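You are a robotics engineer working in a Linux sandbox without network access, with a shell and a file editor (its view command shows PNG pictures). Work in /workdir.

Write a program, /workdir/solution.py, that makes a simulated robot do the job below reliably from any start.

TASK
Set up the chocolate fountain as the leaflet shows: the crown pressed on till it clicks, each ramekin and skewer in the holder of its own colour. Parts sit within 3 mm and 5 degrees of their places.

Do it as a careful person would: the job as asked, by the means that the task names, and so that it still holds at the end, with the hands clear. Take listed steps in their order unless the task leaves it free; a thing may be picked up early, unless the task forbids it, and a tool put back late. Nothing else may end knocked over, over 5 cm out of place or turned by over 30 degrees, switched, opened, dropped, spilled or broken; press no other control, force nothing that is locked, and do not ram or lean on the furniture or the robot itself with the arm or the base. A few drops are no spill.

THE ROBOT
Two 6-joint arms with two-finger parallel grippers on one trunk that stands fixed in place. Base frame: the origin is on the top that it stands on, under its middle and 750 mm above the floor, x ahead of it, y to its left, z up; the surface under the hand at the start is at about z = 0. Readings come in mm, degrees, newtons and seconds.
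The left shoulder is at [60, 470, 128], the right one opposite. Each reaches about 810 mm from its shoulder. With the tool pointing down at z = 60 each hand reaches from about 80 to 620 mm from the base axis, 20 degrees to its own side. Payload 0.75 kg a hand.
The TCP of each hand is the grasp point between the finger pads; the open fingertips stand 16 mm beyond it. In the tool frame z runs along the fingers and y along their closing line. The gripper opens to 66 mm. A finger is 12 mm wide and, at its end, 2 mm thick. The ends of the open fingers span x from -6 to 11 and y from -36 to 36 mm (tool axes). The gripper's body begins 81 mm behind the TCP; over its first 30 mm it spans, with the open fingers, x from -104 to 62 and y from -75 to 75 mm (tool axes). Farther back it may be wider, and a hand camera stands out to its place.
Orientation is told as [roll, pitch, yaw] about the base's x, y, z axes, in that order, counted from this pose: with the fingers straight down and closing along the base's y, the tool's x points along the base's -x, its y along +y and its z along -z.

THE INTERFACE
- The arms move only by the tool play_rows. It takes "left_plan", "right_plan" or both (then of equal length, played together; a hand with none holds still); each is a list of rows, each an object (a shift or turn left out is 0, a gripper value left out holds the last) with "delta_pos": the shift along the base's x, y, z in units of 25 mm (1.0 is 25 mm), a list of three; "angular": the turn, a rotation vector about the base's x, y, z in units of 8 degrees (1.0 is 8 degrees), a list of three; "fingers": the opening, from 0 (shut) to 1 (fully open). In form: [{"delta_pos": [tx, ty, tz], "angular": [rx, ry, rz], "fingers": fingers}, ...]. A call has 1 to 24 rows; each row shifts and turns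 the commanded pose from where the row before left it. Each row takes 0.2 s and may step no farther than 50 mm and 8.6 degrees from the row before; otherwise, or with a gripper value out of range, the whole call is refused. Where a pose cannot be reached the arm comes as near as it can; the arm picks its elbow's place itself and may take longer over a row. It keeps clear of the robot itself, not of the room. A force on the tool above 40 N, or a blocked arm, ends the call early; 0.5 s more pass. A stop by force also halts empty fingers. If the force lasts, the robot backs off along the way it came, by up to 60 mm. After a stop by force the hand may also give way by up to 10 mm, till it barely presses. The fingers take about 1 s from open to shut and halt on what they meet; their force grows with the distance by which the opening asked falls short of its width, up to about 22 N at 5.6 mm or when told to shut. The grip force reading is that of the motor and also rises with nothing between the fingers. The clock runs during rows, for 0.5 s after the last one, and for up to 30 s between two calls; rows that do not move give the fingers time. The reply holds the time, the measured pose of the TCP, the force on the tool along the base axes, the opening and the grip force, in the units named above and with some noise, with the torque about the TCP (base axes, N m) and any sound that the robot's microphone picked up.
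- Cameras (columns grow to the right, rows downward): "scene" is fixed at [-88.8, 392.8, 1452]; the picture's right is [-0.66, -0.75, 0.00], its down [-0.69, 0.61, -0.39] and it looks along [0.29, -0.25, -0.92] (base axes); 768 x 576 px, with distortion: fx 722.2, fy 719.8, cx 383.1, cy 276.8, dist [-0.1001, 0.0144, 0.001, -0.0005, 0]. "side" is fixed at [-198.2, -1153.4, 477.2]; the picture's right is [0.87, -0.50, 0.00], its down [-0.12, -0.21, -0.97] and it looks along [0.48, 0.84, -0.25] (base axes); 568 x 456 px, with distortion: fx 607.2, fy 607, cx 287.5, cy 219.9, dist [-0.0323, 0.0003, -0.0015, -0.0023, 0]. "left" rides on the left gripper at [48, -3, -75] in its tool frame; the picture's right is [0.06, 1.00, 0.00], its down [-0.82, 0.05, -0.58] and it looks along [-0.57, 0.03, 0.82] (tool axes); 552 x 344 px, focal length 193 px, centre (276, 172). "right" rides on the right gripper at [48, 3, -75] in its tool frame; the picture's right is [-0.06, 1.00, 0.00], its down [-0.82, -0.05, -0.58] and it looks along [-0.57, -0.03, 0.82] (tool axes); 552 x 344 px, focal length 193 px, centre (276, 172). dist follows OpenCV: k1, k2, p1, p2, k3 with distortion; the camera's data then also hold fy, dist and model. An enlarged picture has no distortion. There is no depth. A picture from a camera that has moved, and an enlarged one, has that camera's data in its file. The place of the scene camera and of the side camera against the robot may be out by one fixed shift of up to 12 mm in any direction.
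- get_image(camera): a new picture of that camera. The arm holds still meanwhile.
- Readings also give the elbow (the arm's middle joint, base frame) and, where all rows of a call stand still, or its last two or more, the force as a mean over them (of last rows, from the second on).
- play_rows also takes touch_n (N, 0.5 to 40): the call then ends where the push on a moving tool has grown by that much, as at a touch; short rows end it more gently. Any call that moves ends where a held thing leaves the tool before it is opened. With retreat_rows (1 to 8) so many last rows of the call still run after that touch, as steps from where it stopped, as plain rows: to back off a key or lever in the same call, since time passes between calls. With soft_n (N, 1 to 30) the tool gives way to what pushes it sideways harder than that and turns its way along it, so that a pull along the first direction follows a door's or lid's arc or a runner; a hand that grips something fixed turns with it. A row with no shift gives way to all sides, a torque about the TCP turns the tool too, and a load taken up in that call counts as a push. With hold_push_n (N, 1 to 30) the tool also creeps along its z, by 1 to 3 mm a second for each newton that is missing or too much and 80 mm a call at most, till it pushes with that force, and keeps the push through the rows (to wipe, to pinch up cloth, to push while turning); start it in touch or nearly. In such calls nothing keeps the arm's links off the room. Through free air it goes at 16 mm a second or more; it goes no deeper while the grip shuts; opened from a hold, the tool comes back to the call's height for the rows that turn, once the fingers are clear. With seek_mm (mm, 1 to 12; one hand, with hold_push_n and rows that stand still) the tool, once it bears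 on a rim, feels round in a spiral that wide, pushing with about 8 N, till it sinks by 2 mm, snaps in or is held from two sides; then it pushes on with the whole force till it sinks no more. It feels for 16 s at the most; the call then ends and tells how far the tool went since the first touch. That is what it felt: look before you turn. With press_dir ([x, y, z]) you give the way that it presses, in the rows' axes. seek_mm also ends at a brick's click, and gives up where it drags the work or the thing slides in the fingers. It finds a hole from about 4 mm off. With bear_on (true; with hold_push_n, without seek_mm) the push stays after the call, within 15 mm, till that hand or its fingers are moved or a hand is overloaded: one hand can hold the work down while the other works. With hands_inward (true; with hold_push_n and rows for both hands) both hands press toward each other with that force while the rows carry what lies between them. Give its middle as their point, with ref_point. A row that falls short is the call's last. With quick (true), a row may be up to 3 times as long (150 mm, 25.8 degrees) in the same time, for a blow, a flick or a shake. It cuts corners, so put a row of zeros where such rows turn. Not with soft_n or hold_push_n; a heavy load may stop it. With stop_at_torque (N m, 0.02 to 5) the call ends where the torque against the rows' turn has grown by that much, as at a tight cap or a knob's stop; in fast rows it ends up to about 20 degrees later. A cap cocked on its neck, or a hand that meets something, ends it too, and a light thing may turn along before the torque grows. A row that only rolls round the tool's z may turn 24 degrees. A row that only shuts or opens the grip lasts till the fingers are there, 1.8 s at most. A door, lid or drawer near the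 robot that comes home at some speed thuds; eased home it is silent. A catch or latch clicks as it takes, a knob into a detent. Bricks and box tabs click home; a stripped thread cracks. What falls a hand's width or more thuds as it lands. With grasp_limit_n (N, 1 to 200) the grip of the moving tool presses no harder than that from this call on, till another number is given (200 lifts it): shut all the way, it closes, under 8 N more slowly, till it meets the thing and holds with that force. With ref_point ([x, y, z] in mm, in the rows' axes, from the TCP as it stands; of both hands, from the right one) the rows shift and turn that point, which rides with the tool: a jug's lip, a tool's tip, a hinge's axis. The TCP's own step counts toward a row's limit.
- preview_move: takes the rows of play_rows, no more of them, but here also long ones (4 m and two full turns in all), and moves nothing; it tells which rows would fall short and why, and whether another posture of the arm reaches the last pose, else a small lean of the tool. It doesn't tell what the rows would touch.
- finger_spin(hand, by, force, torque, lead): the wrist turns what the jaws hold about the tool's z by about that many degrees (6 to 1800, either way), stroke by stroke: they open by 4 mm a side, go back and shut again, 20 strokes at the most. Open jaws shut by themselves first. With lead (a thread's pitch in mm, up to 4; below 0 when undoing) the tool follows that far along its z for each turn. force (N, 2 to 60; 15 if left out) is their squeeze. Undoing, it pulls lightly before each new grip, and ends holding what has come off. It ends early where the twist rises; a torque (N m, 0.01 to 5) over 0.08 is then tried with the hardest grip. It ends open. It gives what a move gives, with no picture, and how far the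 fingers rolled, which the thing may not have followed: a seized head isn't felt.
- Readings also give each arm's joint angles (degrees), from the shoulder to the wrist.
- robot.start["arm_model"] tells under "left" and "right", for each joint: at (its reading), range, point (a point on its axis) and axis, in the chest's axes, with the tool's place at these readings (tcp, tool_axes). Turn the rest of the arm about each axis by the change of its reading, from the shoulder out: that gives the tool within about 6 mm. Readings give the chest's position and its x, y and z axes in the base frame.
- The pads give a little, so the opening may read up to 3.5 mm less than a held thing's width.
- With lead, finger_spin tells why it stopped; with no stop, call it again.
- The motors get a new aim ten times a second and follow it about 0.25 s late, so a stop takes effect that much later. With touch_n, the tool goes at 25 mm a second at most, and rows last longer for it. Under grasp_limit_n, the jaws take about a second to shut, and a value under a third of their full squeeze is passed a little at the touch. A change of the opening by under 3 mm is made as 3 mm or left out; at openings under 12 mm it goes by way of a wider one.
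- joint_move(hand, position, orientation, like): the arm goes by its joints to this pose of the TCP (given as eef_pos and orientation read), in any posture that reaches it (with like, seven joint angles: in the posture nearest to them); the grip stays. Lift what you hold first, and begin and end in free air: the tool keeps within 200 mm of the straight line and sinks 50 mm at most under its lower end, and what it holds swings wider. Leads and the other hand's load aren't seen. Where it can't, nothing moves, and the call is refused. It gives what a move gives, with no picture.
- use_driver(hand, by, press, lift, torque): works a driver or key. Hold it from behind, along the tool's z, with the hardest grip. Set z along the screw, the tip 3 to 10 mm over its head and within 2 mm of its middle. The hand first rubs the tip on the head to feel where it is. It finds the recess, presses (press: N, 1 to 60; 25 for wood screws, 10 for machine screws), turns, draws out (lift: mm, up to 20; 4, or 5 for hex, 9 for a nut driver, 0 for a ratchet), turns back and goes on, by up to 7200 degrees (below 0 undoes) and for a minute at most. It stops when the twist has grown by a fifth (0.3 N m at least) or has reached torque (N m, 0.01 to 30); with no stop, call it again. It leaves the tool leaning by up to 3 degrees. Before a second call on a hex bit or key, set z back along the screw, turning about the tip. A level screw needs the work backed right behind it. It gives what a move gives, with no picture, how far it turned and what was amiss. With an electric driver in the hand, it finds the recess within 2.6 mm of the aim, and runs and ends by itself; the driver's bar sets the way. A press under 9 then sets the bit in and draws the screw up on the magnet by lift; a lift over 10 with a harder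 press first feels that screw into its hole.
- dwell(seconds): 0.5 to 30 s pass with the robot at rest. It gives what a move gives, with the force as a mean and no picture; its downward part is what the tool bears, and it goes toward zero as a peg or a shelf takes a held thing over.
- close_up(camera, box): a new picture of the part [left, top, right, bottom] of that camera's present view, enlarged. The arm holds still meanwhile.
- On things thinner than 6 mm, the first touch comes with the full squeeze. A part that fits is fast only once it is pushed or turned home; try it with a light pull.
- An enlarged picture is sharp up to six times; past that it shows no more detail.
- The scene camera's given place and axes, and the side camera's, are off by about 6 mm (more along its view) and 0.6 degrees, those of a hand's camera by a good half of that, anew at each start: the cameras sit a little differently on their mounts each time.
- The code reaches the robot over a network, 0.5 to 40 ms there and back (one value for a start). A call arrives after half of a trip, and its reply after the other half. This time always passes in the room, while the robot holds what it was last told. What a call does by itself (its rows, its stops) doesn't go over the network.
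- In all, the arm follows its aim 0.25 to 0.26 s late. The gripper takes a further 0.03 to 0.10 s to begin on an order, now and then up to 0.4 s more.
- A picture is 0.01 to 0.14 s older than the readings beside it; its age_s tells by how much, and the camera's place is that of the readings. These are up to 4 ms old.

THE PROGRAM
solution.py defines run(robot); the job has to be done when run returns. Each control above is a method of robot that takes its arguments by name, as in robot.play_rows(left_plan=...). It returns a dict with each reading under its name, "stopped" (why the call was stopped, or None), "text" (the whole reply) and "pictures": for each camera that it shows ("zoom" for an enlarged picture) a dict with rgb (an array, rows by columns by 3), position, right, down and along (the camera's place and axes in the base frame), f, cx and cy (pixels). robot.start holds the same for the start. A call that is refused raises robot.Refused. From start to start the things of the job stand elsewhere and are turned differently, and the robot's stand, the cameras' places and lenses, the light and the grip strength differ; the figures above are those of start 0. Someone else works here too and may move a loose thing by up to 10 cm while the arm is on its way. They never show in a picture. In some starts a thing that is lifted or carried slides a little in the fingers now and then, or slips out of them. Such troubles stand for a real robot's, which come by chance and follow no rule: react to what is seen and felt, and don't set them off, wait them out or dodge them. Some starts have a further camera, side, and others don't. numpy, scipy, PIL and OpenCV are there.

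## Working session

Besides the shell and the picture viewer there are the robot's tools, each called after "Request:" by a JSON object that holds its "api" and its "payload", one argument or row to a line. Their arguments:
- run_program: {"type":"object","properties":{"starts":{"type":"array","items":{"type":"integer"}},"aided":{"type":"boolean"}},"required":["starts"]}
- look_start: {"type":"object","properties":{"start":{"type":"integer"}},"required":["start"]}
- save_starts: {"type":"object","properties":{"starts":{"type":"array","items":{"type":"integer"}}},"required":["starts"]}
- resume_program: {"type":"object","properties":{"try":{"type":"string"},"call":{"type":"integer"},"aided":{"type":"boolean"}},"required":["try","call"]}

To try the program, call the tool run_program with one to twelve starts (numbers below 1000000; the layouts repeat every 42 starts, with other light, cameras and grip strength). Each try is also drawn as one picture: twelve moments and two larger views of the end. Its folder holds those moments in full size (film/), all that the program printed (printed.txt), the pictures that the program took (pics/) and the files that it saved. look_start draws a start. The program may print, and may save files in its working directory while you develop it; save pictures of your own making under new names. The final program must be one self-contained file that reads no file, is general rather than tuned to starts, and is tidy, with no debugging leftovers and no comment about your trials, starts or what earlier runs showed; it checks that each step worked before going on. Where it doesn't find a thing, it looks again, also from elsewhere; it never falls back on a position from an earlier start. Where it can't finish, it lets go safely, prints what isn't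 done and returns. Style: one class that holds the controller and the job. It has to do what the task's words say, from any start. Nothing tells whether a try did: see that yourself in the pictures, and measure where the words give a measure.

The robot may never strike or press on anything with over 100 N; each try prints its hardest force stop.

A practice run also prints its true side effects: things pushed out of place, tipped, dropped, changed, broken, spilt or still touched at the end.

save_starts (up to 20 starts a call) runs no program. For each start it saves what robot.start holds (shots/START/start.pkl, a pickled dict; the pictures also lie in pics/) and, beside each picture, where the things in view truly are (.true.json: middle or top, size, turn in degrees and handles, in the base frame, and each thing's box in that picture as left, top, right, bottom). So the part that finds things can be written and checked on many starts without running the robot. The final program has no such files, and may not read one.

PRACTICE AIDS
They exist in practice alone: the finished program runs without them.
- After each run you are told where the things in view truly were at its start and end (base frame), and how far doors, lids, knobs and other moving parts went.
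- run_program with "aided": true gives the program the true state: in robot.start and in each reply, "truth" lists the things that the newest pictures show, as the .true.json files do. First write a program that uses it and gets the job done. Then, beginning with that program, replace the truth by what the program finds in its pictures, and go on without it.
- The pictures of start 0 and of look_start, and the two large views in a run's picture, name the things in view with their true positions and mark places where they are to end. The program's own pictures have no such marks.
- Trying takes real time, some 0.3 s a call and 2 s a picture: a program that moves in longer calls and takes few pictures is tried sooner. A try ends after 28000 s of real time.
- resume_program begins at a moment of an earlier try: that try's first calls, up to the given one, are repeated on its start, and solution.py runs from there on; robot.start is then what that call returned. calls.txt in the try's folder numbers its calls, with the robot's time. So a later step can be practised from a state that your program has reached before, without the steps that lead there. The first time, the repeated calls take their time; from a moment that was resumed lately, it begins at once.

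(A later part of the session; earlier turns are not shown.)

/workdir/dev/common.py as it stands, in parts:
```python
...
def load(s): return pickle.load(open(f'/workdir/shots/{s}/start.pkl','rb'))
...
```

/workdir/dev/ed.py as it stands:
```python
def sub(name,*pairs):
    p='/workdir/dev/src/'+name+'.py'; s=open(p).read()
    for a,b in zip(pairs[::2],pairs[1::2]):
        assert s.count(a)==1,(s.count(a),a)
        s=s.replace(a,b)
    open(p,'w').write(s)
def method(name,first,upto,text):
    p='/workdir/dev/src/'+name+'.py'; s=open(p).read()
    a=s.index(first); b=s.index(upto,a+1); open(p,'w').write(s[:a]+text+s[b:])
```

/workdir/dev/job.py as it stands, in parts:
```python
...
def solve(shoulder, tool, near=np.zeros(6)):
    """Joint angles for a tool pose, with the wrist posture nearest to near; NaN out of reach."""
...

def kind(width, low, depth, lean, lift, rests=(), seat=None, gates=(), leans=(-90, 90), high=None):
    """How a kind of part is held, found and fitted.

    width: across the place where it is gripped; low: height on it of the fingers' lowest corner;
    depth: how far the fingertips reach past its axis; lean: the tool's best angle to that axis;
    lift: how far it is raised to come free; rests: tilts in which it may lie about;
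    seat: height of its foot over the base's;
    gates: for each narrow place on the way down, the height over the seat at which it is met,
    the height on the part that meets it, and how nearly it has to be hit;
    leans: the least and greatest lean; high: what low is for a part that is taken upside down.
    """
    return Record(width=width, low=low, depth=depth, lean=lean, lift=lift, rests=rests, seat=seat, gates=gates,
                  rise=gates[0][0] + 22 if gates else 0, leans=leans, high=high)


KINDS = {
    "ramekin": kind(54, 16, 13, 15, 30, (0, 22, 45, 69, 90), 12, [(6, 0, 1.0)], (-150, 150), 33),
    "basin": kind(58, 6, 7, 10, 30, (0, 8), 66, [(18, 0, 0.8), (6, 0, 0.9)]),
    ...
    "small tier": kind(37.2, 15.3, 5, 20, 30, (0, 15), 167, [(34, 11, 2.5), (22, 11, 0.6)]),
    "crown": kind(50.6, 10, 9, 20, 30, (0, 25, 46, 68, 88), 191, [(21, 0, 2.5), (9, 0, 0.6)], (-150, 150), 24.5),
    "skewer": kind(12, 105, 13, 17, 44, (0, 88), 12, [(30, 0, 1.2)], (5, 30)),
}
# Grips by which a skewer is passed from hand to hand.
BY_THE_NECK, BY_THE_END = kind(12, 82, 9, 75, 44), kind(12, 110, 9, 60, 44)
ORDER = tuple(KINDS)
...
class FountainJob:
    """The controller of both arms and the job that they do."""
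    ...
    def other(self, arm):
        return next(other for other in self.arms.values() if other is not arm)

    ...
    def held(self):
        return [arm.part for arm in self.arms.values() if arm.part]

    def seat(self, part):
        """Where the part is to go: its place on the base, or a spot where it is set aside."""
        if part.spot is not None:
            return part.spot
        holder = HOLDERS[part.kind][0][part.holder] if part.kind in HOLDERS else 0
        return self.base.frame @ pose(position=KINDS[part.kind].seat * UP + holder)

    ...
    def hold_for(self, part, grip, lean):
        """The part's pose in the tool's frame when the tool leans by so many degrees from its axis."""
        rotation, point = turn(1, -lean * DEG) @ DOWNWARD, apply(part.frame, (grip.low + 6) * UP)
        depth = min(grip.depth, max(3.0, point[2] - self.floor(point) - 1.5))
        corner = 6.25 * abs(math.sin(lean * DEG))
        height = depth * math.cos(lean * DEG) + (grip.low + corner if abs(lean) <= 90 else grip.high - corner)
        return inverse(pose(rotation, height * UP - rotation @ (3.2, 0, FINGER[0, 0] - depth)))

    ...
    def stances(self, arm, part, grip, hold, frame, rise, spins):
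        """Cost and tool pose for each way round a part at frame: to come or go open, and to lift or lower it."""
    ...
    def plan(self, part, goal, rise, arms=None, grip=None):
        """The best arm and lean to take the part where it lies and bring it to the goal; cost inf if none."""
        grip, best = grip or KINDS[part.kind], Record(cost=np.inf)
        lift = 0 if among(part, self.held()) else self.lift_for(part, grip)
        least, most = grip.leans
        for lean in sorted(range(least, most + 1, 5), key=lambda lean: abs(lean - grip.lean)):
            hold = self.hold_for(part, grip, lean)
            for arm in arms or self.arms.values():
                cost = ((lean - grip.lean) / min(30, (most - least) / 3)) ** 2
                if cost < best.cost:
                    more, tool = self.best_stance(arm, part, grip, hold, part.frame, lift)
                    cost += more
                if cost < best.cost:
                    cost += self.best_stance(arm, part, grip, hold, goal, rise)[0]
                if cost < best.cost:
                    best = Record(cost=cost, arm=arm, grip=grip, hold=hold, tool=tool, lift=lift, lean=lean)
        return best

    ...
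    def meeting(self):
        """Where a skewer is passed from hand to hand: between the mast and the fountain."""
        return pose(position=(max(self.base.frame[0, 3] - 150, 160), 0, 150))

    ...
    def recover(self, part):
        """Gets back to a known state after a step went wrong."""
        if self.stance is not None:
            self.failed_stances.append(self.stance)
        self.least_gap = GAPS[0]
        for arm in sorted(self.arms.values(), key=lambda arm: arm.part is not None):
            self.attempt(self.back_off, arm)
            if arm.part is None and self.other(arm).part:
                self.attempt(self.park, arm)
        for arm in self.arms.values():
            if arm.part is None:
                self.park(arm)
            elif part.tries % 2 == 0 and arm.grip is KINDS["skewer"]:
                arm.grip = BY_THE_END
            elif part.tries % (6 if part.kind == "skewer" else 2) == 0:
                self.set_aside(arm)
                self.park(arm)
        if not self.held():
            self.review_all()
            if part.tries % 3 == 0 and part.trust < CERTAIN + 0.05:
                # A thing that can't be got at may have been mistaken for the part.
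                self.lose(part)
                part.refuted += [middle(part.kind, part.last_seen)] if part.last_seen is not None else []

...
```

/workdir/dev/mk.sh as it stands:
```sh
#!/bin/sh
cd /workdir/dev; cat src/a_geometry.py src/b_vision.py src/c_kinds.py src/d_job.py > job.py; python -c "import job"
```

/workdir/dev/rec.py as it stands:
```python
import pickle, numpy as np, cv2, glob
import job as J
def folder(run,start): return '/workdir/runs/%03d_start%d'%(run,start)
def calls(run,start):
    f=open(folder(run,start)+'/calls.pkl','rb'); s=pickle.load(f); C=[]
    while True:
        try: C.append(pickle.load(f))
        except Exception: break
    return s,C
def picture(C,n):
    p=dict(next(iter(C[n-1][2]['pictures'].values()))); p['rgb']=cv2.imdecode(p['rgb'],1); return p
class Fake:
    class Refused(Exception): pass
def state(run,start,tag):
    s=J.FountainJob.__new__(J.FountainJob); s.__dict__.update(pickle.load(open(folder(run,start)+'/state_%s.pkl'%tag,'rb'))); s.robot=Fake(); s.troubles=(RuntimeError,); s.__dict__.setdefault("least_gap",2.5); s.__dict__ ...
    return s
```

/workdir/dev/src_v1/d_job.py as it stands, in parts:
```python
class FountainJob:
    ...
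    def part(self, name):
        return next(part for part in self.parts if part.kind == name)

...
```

```bash
cd /workdir/dev; cat > t45.py <<'E'
from rec import *
s=state(24,37,'0451t'); part=s.held()[0]
rj=J.FountainJob.joints
for gs,grip in (('right',J.BY_THE_NECK),('left',J.BY_THE_NECK),('right',J.BY_THE_END),('left',J.BY_THE_END)):
  giver=s.arms[gs]; taker=s.other(giver); giver.part=part; taker.part=None; giver.parked=False; taker.parked=True; giver.opening=10.5; taker.opening=66
  part.holder=0 if gs=='right' else 5
  out=[]
  for lean in (list(range(40,91,10)) if grip is J.BY_THE_NECK else range(-30,91,15)):
    part.frame=s.meeting(); hold=s.hold_for(part,grip,lean); s.least_gap=2.5; s.failed_stances=[]
    J.FountainJob.joints=rj
    cost,tools=s.stances(giver,part,grip,hold,s.meeting(),0,np.arange(0,360,10)*J.DEG); row=[]
    for k in np.argsort(cost)[:6]:
        if cost[k]==np.inf: break
        q=J.solve(giver.shoulder,tools[k]); J.FountainJob.joints=lambda self,a,q=q: q if a is giver else rj(self,a)
        r='-'
        for s.least_gap in (2.5,1,-1):
            p=s.plan(part,s.seat(part),52,[taker]) if grip is J.BY_THE_NECK else s.plan(part,part.frame,0,[taker],J.BY_THE_NECK)
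            if p.cost<np.inf: r='%.0f/%d/%.0f'%(s.least_gap,p.lean,p.cost); break
        row.append('%.1f:%s'%(cost[k],r))
    print(gs,'neck' if grip is J.BY_THE_NECK else 'end',lean,*row)
E
python t45.py; grep -ah 'PASS' /workdir/runs/02[0-4]*/log.txt | awk '{print $3,$4}' | sort | uniq -c
```

```text
right neck 40 0.0:- 0.1:- 0.1:- 0.2:- 0.2:- 0.3:-
right neck 50 0.0:- 0.1:- 0.1:- 0.3:- 0.4:- 0.5:-
right neck 60 0.8:- 0.9:- 1.0:- 1.0:- 1.1:- 1.1:-
right neck 70 1.4:1/20/9 1.4:1/20/9 1.5:1/20/9 1.6:1/20/9 1.7:1/20/9 1.7:-1/20/11
right neck 80 0.9:2/25/6 0.9:2/20/5 1.2:2/20/5 1.2:2/25/6 1.5:2/20/5 1.5:2/25/7
right neck 90 0.0:2/20/2 0.2:2/20/2 0.3:2/20/3 0.6:2/20/2 0.6:2/20/3 1.0:2/20/2
left neck 40 0.0:- 0.1:- 0.1:- 0.2:- 0.2:- 0.3:-
left neck 50 0.0:- 0.1:- 0.1:- 0.3:- 0.4:- 0.5:-
left neck 60 0.8:- 0.9:- 1.0:- 1.0:- 1.1:- 1.1:-
left neck 70 1.4:1/20/9 1.5:1/20/9 1.6:1/20/9 1.7:1/20/9 1.7:-1/20/11 1.7:1/20/9
left neck 80 0.9:2/25/6 0.9:2/20/5 1.2:2/20/5 1.2:2/25/6 1.5:2/20/5 1.5:2/25/7
left neck 90 0.0:2/20/2 0.2:2/20/2 0.3:2/20/3 0.6:2/20/2 0.6:2/20/3 1.0:2/20/2
right end -30 0.9:2/90/0 0.9:2/90/0 1.0:2/90/0 1.0:2/90/0 1.1:2/90/0 1.1:2/90/0
right end -15 1.8:2/90/0 1.8:2/90/0 1.9:2/90/0 1.9:2/90/1 2.2:2/90/0 2.2:2/90/1
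right end 0
right end 15 0.7:2/90/0 0.7:2/90/0 0.7:2/90/0 0.9:2/90/0 0.9:2/90/0 1.2:2/90/0
right end 30 0.0:2/90/0 0.0:2/90/0 0.0:2/90/0 0.1:2/90/0 0.1:2/90/0 0.1:2/90/0
right end 45 0.0:2/90/0 0.1:2/90/0 0.1:2/90/0 0.2:2/90/0 0.2:2/90/0 0.3:2/90/0
right end 60 0.6:2/90/0 0.6:2/90/1 0.7:2/90/1 0.7:2/90/0 0.8:2/90/0 0.9:2/90/1
right end 75 1.5:2/90/0 1.5:2/90/1 1.6:2/90/1 1.7:2/90/1 1.8:2/90/1 1.8:2/90/1
right end 90 0.0:2/90/2 0.3:2/90/1 0.3:2/90/2 0.7:2/90/1 0.7:2/90/2 1.0:2/90/1
left end -30 0.9:2/90/0 0.9:2/90/0 1.0:2/90/0 1.0:2/90/0 1.1:2/90/0 1.1:2/90/0
left end -15 1.8:2/90/0 1.8:2/90/0 1.8:2/90/0 1.8:2/90/1 2.2:2/90/0 2.2:2/90/1
left end 0
left end 15 0.6:2/90/0 0.7:2/90/0 0.7:2/90/0 0.9:2/90/0 0.9:2/90/0 1.2:2/90/0
left end 30 0.0:2/90/0 0.0:2/90/0 0.0:2/90/0 0.1:2/90/0 0.1:2/90/0 0.1:2/90/0
left end 45 0.0:2/90/0 0.1:2/90/0 0.1:2/90/0 0.2:2/90/0 0.2:2/90/0 0.3:2/90/0
left end 60 0.5:2/90/0 0.6:2/90/1 0.7:2/90/1 0.7:2/90/0 0.8:2/90/0 0.9:2/90/1
left end 75 1.5:2/90/0 1.5:2/90/1 1.6:2/90/1 1.7:2/90/1 1.8:2/90/1 1.8:2/90/1
left end 90 0.0:2/90/2 0.3:2/90/1 0.3:2/90/2 0.7:2/90/1 0.7:2/90/2 1.0:2/90/1
      3 ('left', -90,
      1 ('left', 80,
      3 ('left', 90,
      1 ('right', -80,
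      2 ('right', -85,
      4 ('right', -90,
      4 ('right', 50,
      2 ('right', 55,
      1 ('right', 70,
     17 ('right', 85,
     97 ('right', 90,
    133 None 
```

```bash
cd /workdir/dev; python - <<'E'
from ed import *
sub('c_kinds',
'seat=None, gates=(), leans=(-90, 90), high=None):','seat=None, gates=(), leans=range(-90, 91, 5), high=None):',
'leans: the least and greatest lean;','leans: the angles that will do;',
'[(6, 0, 1.0)], (-150, 150), 33)','[(6, 0, 1.0)], ANY_LEAN, 33)',
'(9, 0, 0.6)], (-150, 150), 24.5)','(9, 0, 0.6)], ANY_LEAN, 24.5)',
'[(30, 0, 1.2)], (5, 30))','[(30, 0, 1.2)], range(5, 31, 5))',
'KINDS = {','ANY_LEAN = range(-150, 151, 5)\nKINDS = {',
'BY_THE_NECK, BY_THE_END = kind(12, 82, 9, 75, 44), kind(12, 110, 9, 60, 44)',
'BY_THE_NECK = kind(12, 82, 9, 85, 44, leans=(-90, -85, -80, -75, 75, 80, 85, 90))\nBY_THE_END = kind(12, 110, 9, 60, 44)')
sub('d_job',
'''        least, most = grip.leans
        for lean in sorted(range(least, most + 1, 5), key=lambda lean: abs(lean - grip.lean)):
''','''        for lean in sorted(grip.leans, key=lambda lean: abs(lean - grip.lean)):
''',
'min(30, (most - least) / 3)) ** 2','min(30, np.ptp(grip.leans) / 3)) ** 2',
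'''            elif part.tries % (6 if part.kind == "skewer" else 2) == 0:
''','''            elif self.stance is None and part.tries > 1 or part.tries % (6 if part.kind == "skewer" else 2) == 0:
''')
E
./mk.sh; ls /workdir/shots/0/pics | head; python -c "
import json,glob
d=json.load(open(glob.glob('/workdir/shots/1/pics/*scene.true.json')[0])); print(json.dumps(d)[:1500])"; ls /workdir/runs/024_start50 /workdir/runs/024_start50/film
```

```text
000_left.json
000_left.png
000_left.true.json
000_right.json
000_right.png
000_right.true.json
000_scene.json
000_scene.png
000_scene.true.json
000_side.json
{"time_s": 0.0, "things": [{"name": "fountain base", "centre": [347.0, 71.0, 54.0], "size": [276.0, 276.0, 84.0], "yaw": -90.0, "tilt": 0, "foot_top_z": [12.0, 96.0], "box": [297, 166, 451, 299]}, {"name": "fountain basin", "centre": [406.0, 308.0, 32.0], "size": [152.0, 152.0, 40.0], "yaw": -90.0, "tilt": 0, "foot_top_z": [12.0, 52.0], "box": [222, 106, 307, 180]}, {"name": "auger", "centre": [447.0, 443.0, 95.0], "size": [21.0, 21.0, 142.0], "yaw": -90.0, "tilt": 0, "foot_top_z": [24.0, 166.0], "box": [187, 66, 217, 114]}, {"name": "fountain tower", "centre": [316.0, -127.0, 77.0], "size": [48.0, 48.0, 130.0], "yaw": 89.0, "tilt": 0, "foot_top_z": [12.0, 142.0], "box": [458, 250, 492, 292]}, {"name": "large tier", "centre": [305.0, 482.0, 27.0], "size": [114.0, 111.0, 29.0], "yaw": -173.0, "tilt": 0, "foot_top_z": [12.0, 41.0], "box": [131, 140, 192, 189]}, {"name": "medium tier", "centre": [240.0, 334.0, 25.0], "size": [90.0, 88.0, 26.0], "yaw": 140.0, "tilt": 0, "foot_top_z": [12.0, 38.0], "box": [213, 218, 242, 251]}, {"name": "small tier", "centre": [345.0, -217.0, 24.0], "size": [68.0, 66.0, 24.0], "yaw": 1.0, "tilt": 0, "foot_top_z": [12.0, 36.0], "box": [506, 264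, 544, 301]}, {"name": "strawberry ramekin", "centre": [177.0, -259.0, 28.0], "size": [54.0, 54.0, 43.0], "yaw": -11.0, "tilt": 23, "foot_top_z": [-4.0, 60.0], "box": [502, 362, 535, 397]}, {"name": "sponge ramekin", "centre": [177.0, -352.0, 28.0], "size": [54.0, 54.0, 43.0], "yaw": -164.0, "tilt": 24, "foot
/workdir/runs/024_start50:
calls.pkl
calls.txt
film
film.png
fits
log.txt
pics
printed.txt
solution.py
state_0079.pkl
state_0105.pkl
state_0131.pkl
state_0155.pkl
state_0181.pkl
state_0203.pkl
state_0238.pkl
state_0274.pkl
state_0302.pkl
state_0307t.pkl
state_0312.pkl
state_0315n.pkl
state_0342.pkl
state_0371.pkl
state_0404.pkl
state_0454.pkl
state_0483.pkl
state_0530.pkl
state_0559.pkl

/workdir/runs/024_start50/film:
00_0s.png
01_40s.png
02_64s.png
03_103s.png
04_148s.png
05_213s.png
06_264s.png
07_368s.png
08_517s.png
09_671s.png
10_744s.png
11_831s.png
```

```bash
cd /workdir; ls; cd dev; ./mk.sh; wc -l job.py src/*.py; awk 'length > 120 {print FILENAME": "FNR": "length}' job.py; cat mk.sh; cat wrapper.py; ls ../runs | tail -8
```

```text
dev
pics
runs
shots
solution.py
start0
  2047 job.py
   276 src/a_geometry.py
   354 src/b_vision.py
    85 src/c_kinds.py
  1332 src/d_job.py
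  4094 total
job.py: 791: 124
job.py: 1608: 122
#!/bin/sh
cd /workdir/dev; cat src/a_geometry.py src/b_vision.py src/c_kinds.py src/d_job.py > job.py; python -c "import job"
import os; os.environ['OPENBLAS_NUM_THREADS']='1'
import sys; sys.path.insert(0,'/workdir/dev')
from harness import run
023_start34
023_start35
024_start36
024_start37
024_start38
024_start39
024_start41
024_start50
```

```bash
cd /workdir/dev; cat src/d_job.py | sed -n 1,420p
```

```text
class FountainJob:
    """The controller of both arms and the job that they do."""

    def __init__(self, robot):
        self.robot = robot
        self.troubles = (RuntimeError, ValueError, robot.Refused)
        self.reading = robot.start
        self.overview = robot.start["pictures"]["scene"]
        self.scene_fix = np.eye(4)
        self.arms = {side: self.new_arm(side) for side in SHOULDERS}
        self.base = self.rack = None
        self.fixtures, self.parts, self.sightings, self.sockets = [], [], [], []
        self.holder_colours, self.last_glance = {}, None
        self.clicked = False
        self.stance, self.failed_stances, self.least_gap = None, [], GAPS[0]
        self.last_trouble = "it would not stay in place"

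    def new_arm(self, side):
        joints, picture = self.read_joints(side), self.robot.start["pictures"][side]
        mount = inverse(self.read_tool(side)) @ camera_pose(picture)
        sunk = np.array([0, 0.7, 0.7, 0, 0, 0])
        return Record(side=side, command=chain(SHOULDERS[side], joints + lag(joints, sunk))[0], way=sunk,
                      bias=np.zeros(6), offsets=np.zeros(6), shoulder=np.array(SHOULDERS[side]),
                      home=np.array(SHOULDERS[side]), picture=picture, told_mount=mount, mount=mount, lens=1.0,
                      opening=FULL_OPENING, part=None, grip=None, hold=None, sighted=False, parked=False)

    # ------------------------------------------------------------ moving

    def read_tool(self, side):
        rotation = Rotation.from_euler("xyz", self.reading[side + "_orientation"], degrees=True).as_matrix()
        return pose(rotation @ DOWNWARD, self.reading[side + "_eef_pos"])

    def read_joints(self, side, tool=None):
        told = np.radians(self.reading[side + "_joint angles"])[[0, 1, 3, 4, 5, 6]] * JOINT_SIGNS[side]
        joints = solve(SHOULDERS[side], self.read_tool(side) if tool is None else tool, told)
        return joints if abs(joints - told).max() < 2 * DEG else told

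    def joints(self, arm):
        return self.read_joints(arm.side) + arm.offsets

    def tool(self, arm):
        return chain(arm.shoulder, self.joints(arm))[0]

    def play(self, arm, targets):
        """Sends the poses as rows.  False if the robot stopped short."""
        rows = []
        for target in targets:
            shift = target[:3, 3] - arm.command[:3, 3]
            rotation = to_vector(target[:3, :3] @ arm.command[:3, :3].T) / DEG
            count = max(1, math.ceil(max(norm(shift) / 49, norm(rotation) / 8.5)))
            rows += [{"delta_pos": (shift / count / 25).tolist(), "angular": (rotation / count / 8).tolist(),
                      "fingers": 0.0 if arm.part else arm.opening / FULL_OPENING}] * count
            arm.command = target
        for first in range(0, len(rows), 24):
            self.reading = self.robot.play_rows(**{arm.side + "_plan": rows[first:first + 24]})
            if arm.part and arm.part.kind == "crown":
                self.clicked |= any(sound in str(self.reading.get("heard")) for sound in ("snap", "click"))
            if self.reading["stopped"]:
                arm.command, arm.way = self.read_tool(arm.side), np.zeros(6)
                return False
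            if any(key.startswith(arm.side + " hand out of reach") for key in self.reading):
                joints = self.read_joints(arm.side)
                arm.command = chain(SHOULDERS[arm.side], joints + arm.bias + lag(joints, arm.way))[0]
                return False
        return True

    def halt(self):
        return RuntimeError("the arm was stopped: " + (self.reading["stopped"] or "it can't reach there"))

    def swing(self, arm, joints):
        """Goes by the joints, which alone takes the wrist through its straight posture."""
        arm.way, arm.parked = np.sign(joints - self.joints(arm)), False
        told = joints - arm.offsets + arm.bias + lag(joints, arm.way)
        tool = chain(SHOULDERS[arm.side], told)[0]
        self.reading = self.robot.joint_move(
            hand=arm.side, position=tool[:3, 3].tolist(), like=np.insert(told * JOINT_SIGNS[arm.side] / DEG, 2, 0).tolist(),
            orientation=Rotation.from_matrix(tool[:3, :3] @ DOWNWARD).as_euler("xyz", degrees=True).tolist())
        arm.command = self.read_tool(arm.side) if self.reading["stopped"] else tool
        if self.reading["stopped"]:
            raise self.halt()

    def follow(self, arm, path, learn=0.5):
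        """Moves through the joint angles, leading each joint by its lag, and learns from what is left."""
        passed, moved, commands = self.joints(arm), np.zeros(6, bool), []
        arm.way, arm.parked = 0.6 * arm.way, False
        for joints in path:
            moving = abs(joints - passed) > LEAST_STEP
            arm.way = np.where(moving, np.sign(joints - passed), arm.way)
            passed, moved = np.where(moving, joints, passed), moved | moving
            commands.append(passed - arm.offsets + arm.bias + lag(passed, arm.way))
        through = self.play(arm, chain(SHOULDERS[arm.side], np.array(commands + commands[-1:]))[0])
        if through:
            arm.bias = np.clip(arm.bias + learn * moved * (passed - self.joints(arm)), -2 * DEG, 2 * DEG)
        return through

    def line(self, arm, goal, step):
        """Joint angles along the straight way of the tool to the goal."""
        start, joints = self.tool(arm), self.joints(arm)
        shift, rotation = goal[:3, 3] - start[:3, 3], to_vector(goal[:3, :3] @ start[:3, :3].T)
        count, path = math.ceil(max(norm(shift) / step, norm(rotation) / (5 * DEG), 1)), []
        for share in np.arange(1, count + 1) / count:
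            joints = solve(arm.shoulder, pose(from_vector(share * rotation) @ start[:3, :3],
                                              start[:3, 3] + share * shift), joints)
            path.append(joints)
        if np.isnan(path).any():
            raise RuntimeError("out of reach")
        return path

    def glide(self, arm, goal, step=12, learn=0.5):
        if not self.follow(arm, self.line(arm, goal, step), learn):
            raise self.halt()

    def settle(self, arm, goal, point, aside, below, above):
        """Corrects the tool's pose till a point that rides with it is near enough to its aim, or is blocked."""
        bias, last = arm.bias, np.inf
        for _ in range(6):
            tool = self.tool(arm)
            error = apply(tool, point) - apply(goal, point)
            level = -below <= error[2] <= above
            if level and norm(error[:2]) <= aside and norm(to_vector(tool[:3, :3] @ goal[:3, :3].T)) < DEG:
                return
            if error[2] > max(above + 3, last - 1):
                arm.bias = bias
                return
            last = error[2]
            self.follow(arm, self.line(arm, shifted(goal, UP * (error[2] - 0.3) * level), 4))
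            if self.reading["stopped"]:
                raise self.halt()

    def set_fingers(self, arm, opening):
        """Opens or shuts the fingers and tells how far apart they end."""
        self.reading = self.robot.play_rows(**{arm.side + "_plan": [{"fingers": opening / FULL_OPENING}]})
        return self.reading[arm.side + "_opening"]

    # ------------------------------------------------------------ keeping clear

    def spheres(self, arm, joints, opening, load=None):
        """Centres and radii of spheres that cover the hand, its load (a part and its hold) and the arm."""
        tool, (shoulder, elbow, _, wrist) = chain(arm.shoulder, joints)
        hand = [finger_spheres(round(opening)), GRIPPER]
        if load:
            points = apply(load[1], surface_points(load[0].kind))
            hand.append(np.c_[points, np.zeros(len(points))])
        hand = np.concatenate(hand)
        links = [wrist + share * (elbow - wrist) for share in np.linspace(0, 1, 7)]
        links += [elbow + share * (shoulder - elbow) for share in (0.2, 0.4, 0.6)]
        return (np.concatenate([apply(tool, hand[:, :3]), np.stack(links, -2)], -2),
                np.r_[hand[:, 3], np.full(len(links), 40)])

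    def floor(self, points, margin=0):
        """Height of the board or the table under the points."""
        local = apply(inverse(self.rack), points)[..., :2]
        return BOARD_TOP * ((local > BOARD[0] - margin) & (local < BOARD[1] + margin)).all(-1)

    def room_gap(self, points):
        """Distance from the mast, table, leaflet and wall; before the survey, from all that may stand about."""
        gap = np.minimum(norm(points[:, :2]) - 45, 60)
        if self.rack is None:
            over_base = 140 - norm(points[:, :2] - self.base.frame[:2, 3]) if self.base else -np.inf
            return np.minimum(gap, np.maximum(points[:, 2] - 175, np.minimum(over_base, points[:, 2] - 90)))
        x, y, z = apply(inverse(self.rack), points).T
        leaflet = np.maximum.reduce([(30 - x + 0.25 * z) * 0.97, z - 330, abs(y - 277) - 260])
        crockery = np.maximum(y - TABLE[0][1] + 20, points[:, 2] - 70)
        board = np.maximum.reduce([BOARD[0][0] - x, x - BOARD[1][0], BOARD[0][1] - y, y - BOARD[1][1],
                                   z - BOARD_TOP + 4])
        return np.minimum.reduce([gap, leaflet, crockery, board, 190 - x, z + 4])

    def clearance(self, arm, joints, opening, load=None, ignore=(), close=()):
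        """For each set of joint angles, the least gap to anything.  Near the close parts less will do."""
        centres, radii = self.spheres(arm, joints, opening, load)
        points = centres.reshape(-1, 3)
        gap = self.room_gap(points)
        for thing in self.fixtures + self.parts:
            if thing.frame is not None and not among(thing, ignore) and not (load and thing is load[0]):
                slack = 6 * among(thing, close)
                gap = np.minimum(gap, distance_from(SHAPES[thing.kind], thing.frame, points) + slack)
        other = self.other(arm)
        if not other.parked and not among(other, ignore):
            for centre, radius in zip(*self.spheres(other, self.joints(other), other.opening)):
                gap = np.minimum(gap, norm(points - centre) - radius)
        gap, hand = gap.reshape(centres.shape[:-1]) - radii, centres[..., :-3, :]
        pedestal = norm(hand - (*arm.shoulder[:2], 57)) - 121 - radii[:-3]
        return np.minimum(gap.min(-1), pedestal.min(-1))

    def other(self, arm):
        return next(other for other in self.arms.values() if other is not arm)

    def waypoints(self, arm, start, goal):
        """Postures to pass through: raised above both ends, and scattered between them."""
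        rng, found = np.random.default_rng(0), []
        for joints in (start, goal):
            tool, inward = chain(arm.shoulder, joints)[0], -polar(1, joints[0] / DEG)
            offsets = [up * UP + back * inward for up, back in
                       ((40, 0), (30, 60), (100, 0), (100, 90), (170, 40), (170, 160), (260, 120), (260, 260))]
            offsets += [30 * UP - back * tool[:3, 2] for back in (40, 100)]
            found.append(solve(arm.shoulder, shifted(tool, np.array(offsets)), joints))
        found.append(start + rng.random((90, 1)) * (goal - start)
                     + rng.normal((0, -15, -10, 0, 0, 0), (20, 20, 25, 15, 20, 15), (90, 6)) * DEG)
        found = np.concatenate(found)
        bent = (found[:, 2] > ELBOW_STRAIGHT + 15 * DEG) & (abs(found[:, 4]) > 12 * DEG)
        return found[bent & ((found > LOWEST + 4 * DEG) & (found < HIGHEST - 4 * DEG)).all(1)]

    def route(self, arm, start, goal):
        """Joint angles along the shortest clear way over the waypoints."""
        load = (arm.part, arm.hold) if arm.part else None
        opening = max(arm.opening, self.reading[arm.side + "_opening"])
        ends = self.clearance(arm, np.array([start, goal]), opening, load)

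        def is_clear(path):
            need = np.minimum(ends[0] + 0.15 * span(start, path), ends[1] + 0.15 * span(goal, path)) - 3
            return self.clearance(arm, path, opening, load) >= np.minimum(need, 18)

        stops = self.waypoints(arm, start, goal)
        stops = np.concatenate([[start, goal], stops[is_clear(stops)]])
        lengths, legs = span(stops[:, None], stops) + 30, {}
        for _ in range(600):
            total, before = dijkstra(lengths, indices=1, return_predecessors=True)
            if total[0] == np.inf:
                break
            way = [0]
            while way[-1] != 1:
                way.append(before[way[-1]])
            for a, b in zip(way, way[1:]):
                if (a, b) not in legs:
                    leg = np.linspace(stops[a], stops[b], math.ceil(lengths[a, b] / 11) + 1)[1:]
                    if not is_clear(leg).all():
                        lengths[a, b] = lengths[b, a] = np.inf
                        break
                    legs[a, b] = leg[::-3][::-1]
            else:
                return np.concatenate([legs[pair] for pair in zip(way, way[1:])])
        raise RuntimeError("no clear way")

    def travel(self, arm, goal):
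        """Takes the arm through free air to the goal's joint angles."""
        arm.shoulder = arm.home
        for _ in range(2):
            path = self.route(arm, self.joints(arm), goal)
            if len(path) > 1:
                path = np.insert(path, -1, (path[-2] + 2 * goal) / 3, 0)
            path = path[(abs(path[:, 4]) > 8 * DEG) | (np.arange(len(path)) == len(path) - 1)]
            for leg in np.split(path, np.flatnonzero(np.diff(np.sign(path[:, 4]))) + 1):
                if self.joints(arm)[4] * np.sign(leg[0, 4]) < 6 * DEG:
                    self.swing(arm, leg[0])
                if not self.follow(arm, leg):
                    raise self.halt()
            if abs(self.joints(arm) - goal).max() < 8 * DEG:
                return
        raise RuntimeError("the arm did not arrive")

    def approach(self, arm, tool, offset):
        """Travels to a pose that lies off the tool's final one, in the posture of that."""
        self.travel(arm, solve(arm.shoulder, shifted(tool, offset), solve(arm.shoulder, tool)))

    def park(self, arm):
        """Folds the arm away to its own side, out of the scene camera's view."""
        if not arm.parked:
            self.travel(arm, np.radians([np.sign(arm.shoulder[1]) * 50, -15, 85, 0, 100, 0]))
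            arm.parked = True

    def park_both(self):
        for arm in self.arms.values():
            self.park(arm)

    # ------------------------------------------------------------ looking

    def take_view(self, camera, points, margin):
        """A view from the scene or a hand camera, enlarged to the points and a margin round them."""
        arm = self.arms.get(camera)
        whole = arm.picture if arm else self.overview
        size = np.array(whole["rgb"].shape[1::-1])
        frame = self.tool(arm) @ arm.mount if arm else self.scene_fix @ camera_pose(whole)
        local = apply(inverse(frame), np.reshape(points, (-1, 3)))
        depth = np.maximum(local[:, 2:], 30)
        flat = local[:, :2] / depth
        if whole.get("dist") is not None:
            flat = flat * (1 + whole["dist"][0] * (flat ** 2).sum(1, keepdims=True))
        low, high = (np.clip((whole["cx"], whole["cy"]) + whole["f"] * corner, 0, size)
                     for corner in ((flat - margin / depth).min(0), (flat + margin / depth).max(0)))
        reach = np.clip(((high - low) / size).max(), 1 / 6, 1) * size / 2
        centre = np.clip((low + high) / 2, reach, size - reach)
        box = np.clip(np.r_[centre - reach, centre + reach], 0, np.r_[size, size])
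        picture = self.robot.close_up(camera=camera, box=box.tolist())["pictures"]["zoom"]
        if arm:
            told = self.read_joints(camera, camera_pose(picture) @ inverse(arm.told_mount))
            view = make_view(picture, chain(arm.shoulder, told + arm.offsets)[0] @ arm.mount, arm.lens)
            view.told = told
            self.mask_fingers(arm, view)
        else:
            view = make_view(picture, self.scene_fix @ camera_pose(picture))
            self.mask_arms(view)
        view.camera = camera
        return view

    def mask_fingers(self, arm, view):
        inner = self.reading[arm.side + "_opening"] / 2
        for side in (-1, 1):
            sections = [[(x, side * y, z + 1) for x in (low - 1, high + 1) for y in (inner - 0.3, inner + thick + 3)]
                        for z, low, high, thick in FINGER[:-1]]
            for first, second in zip(sections, sections[1:]):
                cover(view, apply(inverse(arm.mount), first + second))

    def mask_arms(self, view):
        for arm in self.arms.values():
            centres, radii = self.spheres(arm, self.joints(arm), arm.opening)
            local = apply(inverse(view.frame), centres)
            for (x, y), radius in zip(pixels(view, local), (radii + 8) * view.focal / local[:, 2]):
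                cv2.circle(view.mask, (int(x), int(y)), int(radius), 1, -1)

    def others(self, things):
        return bodies(other for other in self.fixtures + self.parts
                      if other.frame is not None and not among(other, things))

    def fit_part(self, view, part, frame, shift, tilt):
        """Fits a part that lies within about shift mm and tilt degrees of frame; the fit holds its pose."""
        fits, threaded = [], part.kind == "auger"
        pivot = next((apply(self.tool(arm), PADS) for arm in self.arms.values() if arm.part is part),
                     middle(part.kind, frame))
        for spin in np.arange(6 if threaded else 1) * np.pi / 3:
            guess = frame @ pose(turn(2, spin))
            fits.append(locate(view, [(SHAPES[part.kind], guess)], pivot,
                               doubt_of(guess, shift, tilt, 25 if threaded else 0.1), self.others([part])))
            fits[-1].frame, fits[-1].view, fits[-1].kind = fits[-1].move @ guess, view, part.kind
        return max(fits, key=lambda fit: fit.merit)

    def look_at(self, camera, part, shift, tilt, view=None, least=FOUND):
        """Finds a part again near where it should be.  False if it doesn't show there."""
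        view = view or self.take_view(camera, outline(part), 10 + 3 * shift)
        fit = self.fit_part(view, part, part.frame, shift, tilt)
        if fit.score < least + 0.15:
            wider = self.fit_part(view, part, part.frame, 2.5 * shift, 3 * tilt)
            fit = wider if wider.score > fit.score + 0.12 else fit
        if fit.score >= least:
            part.frame, part.trust = fit.frame, max(part.trust, fit.evidence)
        return fit.score >= least

    def check_grip(self, arm):
        if abs(self.reading[arm.side + "_opening"] - arm.opening) > 4:
            raise RuntimeError("the " + arm.part.kind + " has slipped")

    def look_in_hand(self, arm, view=None):
        """Measures how the part really sits between the fingers, in which it may have slid or swung."""
        self.check_grip(arm)
        part = arm.part
        part.frame = self.tool(arm) @ arm.hold
        view = view or self.take_view(arm.side, outline(part), 20)
        tool = view.frame @ inverse(arm.mount)
        fit = self.fit_part(view, part, tool @ arm.hold, *((0.3, 0.3) if arm.sighted else (1.2, 2.5)))
        if fit.score < FOUND and arm.sighted:
            arm.sighted = False
            raise RuntimeError("the skewer has moved in the fingers")
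        if fit.score < {"skewer": FOUND, "auger": 0.46}.get(part.kind, 0.58):
            guesses = [shifted(tool @ arm.hold, -slide * UP) for slide in (8, 20, 32, 44)]
            guesses += [tool @ twist(np.r_[0, 0, 0, 0, swing * DEG, 0], PADS) @ arm.hold
                        for swing in range(-60, 61, 15)]
            other = max((self.fit_part(view, part, frame, 4, 6) for frame in guesses), key=lambda fit: fit.score)
            fit = other if other.score > fit.score + 0.08 else fit
        if fit.score < FOUND:
            raise RuntimeError("the " + part.kind + " doesn't show in the hand")
        part.frame, arm.hold = fit.frame, inverse(tool) @ fit.frame

    def sight_tip(self, arm):
        """Corrects a held skewer's tilt, which its outline hardly tells, by where its tip shows."""
        eye = arm.mount[:3, 3]
        for aside in (15, -15, 20, -20, 13, -13):
            over = self.over_seat(arm, KINDS["skewer"].rise - 2)
            self.glide(arm, shifted(over, aside * over[:3, 1]))
            view = self.take_view(arm.side, apply(self.tool(arm) @ arm.hold, [-55 * UP, 128 * UP]), 12)
            self.look_in_hand(arm, view)
            end = shaft_end(view, arm.part.frame)
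            if end is not None:
                tip, seen = apply(arm.hold, [0 * UP, end * UP]) - eye
                lever = tip + eye - PADS
                swing = np.cross(lever, seen * norm(tip) / norm(seen) - tip) / (lever @ tip / norm(tip)) ** 2
                arm.hold = twist(np.r_[0, 0, 0, swing], PADS) @ arm.hold
                if arm.sighted and abs(end) < 4:
                    return
                arm.sighted = True
        raise RuntimeError("the skewer's tip doesn't show")

    def lookout(self, arm, target, aside=0, lean=0, roll=0, beyond=0, nearest=320):
        """Joint angles from which the hand camera looks at the target or beyond it, or None."""
        bearing = math.atan2(*(target - arm.shoulder)[1::-1]) / DEG + aside
        rotation = turn(2, bearing * DEG) @ turn(1, -lean * DEG) @ DOWNWARD @ turn(2, roll * DEG)
        camera, distances = pose(rotation) @ arm.mount, np.arange(nearest, nearest + 130, 15)[:, None]
        tools = pose(rotation, target + polar(beyond, bearing) - camera[:3, 3] - distances * camera[:3, 2])
        return next((joints for joints in solve(arm.shoulder, tools)
                     if strain(joints) < 6 and self.clearance(arm, joints, FULL_OPENING) > 19), None)

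    def looks(self, places, margin):
        """Lists of places with a view of each: first from the scene camera, then from a hand above them."""
        square = np.array([(x, y, z) for x in (-CELL, CELL) for y in (-CELL, CELL) for z in (0, 60)])
        self.park_both()
        yield [(place, self.take_view("scene", place + square, margin)) for place in places]
        for arm in self.arms.values():
            for place in places:
                joints = self.lookout(arm, place, lean=-15) if place[1] * np.sign(arm.shoulder[1]) > -150 else None
                if joints is not None and self.attempt(self.travel, arm, joints):
                    yield [(place, self.take_view(arm.side, place + square, margin))]
            self.park(arm)

    # ------------------------------------------------------------ calibrating

    def find_base(self):
        for tiles in self.looks([np.array([350, y, BOARD_TOP]) for y in (-110, 130)], 130):
            rough = [(score, frame, view) for place, view in tiles for score, frame in scan(
                view, SHAPES["base"], pose(turn(2, np.arange(0, 360, 8) * DEG), place), CELL, 6)]
            rough.sort(key=lambda found: -found[0])
            if rough:
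                view = self.take_view(rough[0][2].camera, rough[0][1][:3, 3], 180)
                fits = [(locate(view, [(SHAPES["base"], frame)], frame[:3, 3], doubt_of(frame, 7, 0.7, 4)), frame)
                        for _, frame, _ in rough[:4]]
                fit, frame = max(fits, key=lambda pair: pair[0].score)
                if fit.score >= FOUND:
                    return fit.move @ frame
        raise RuntimeError("the base doesn't show")

    def calibrate(self):
        """Finds each arm's joint offsets and camera mount, and the base's true place, from views of it."""
        rough = self.base.frame
```

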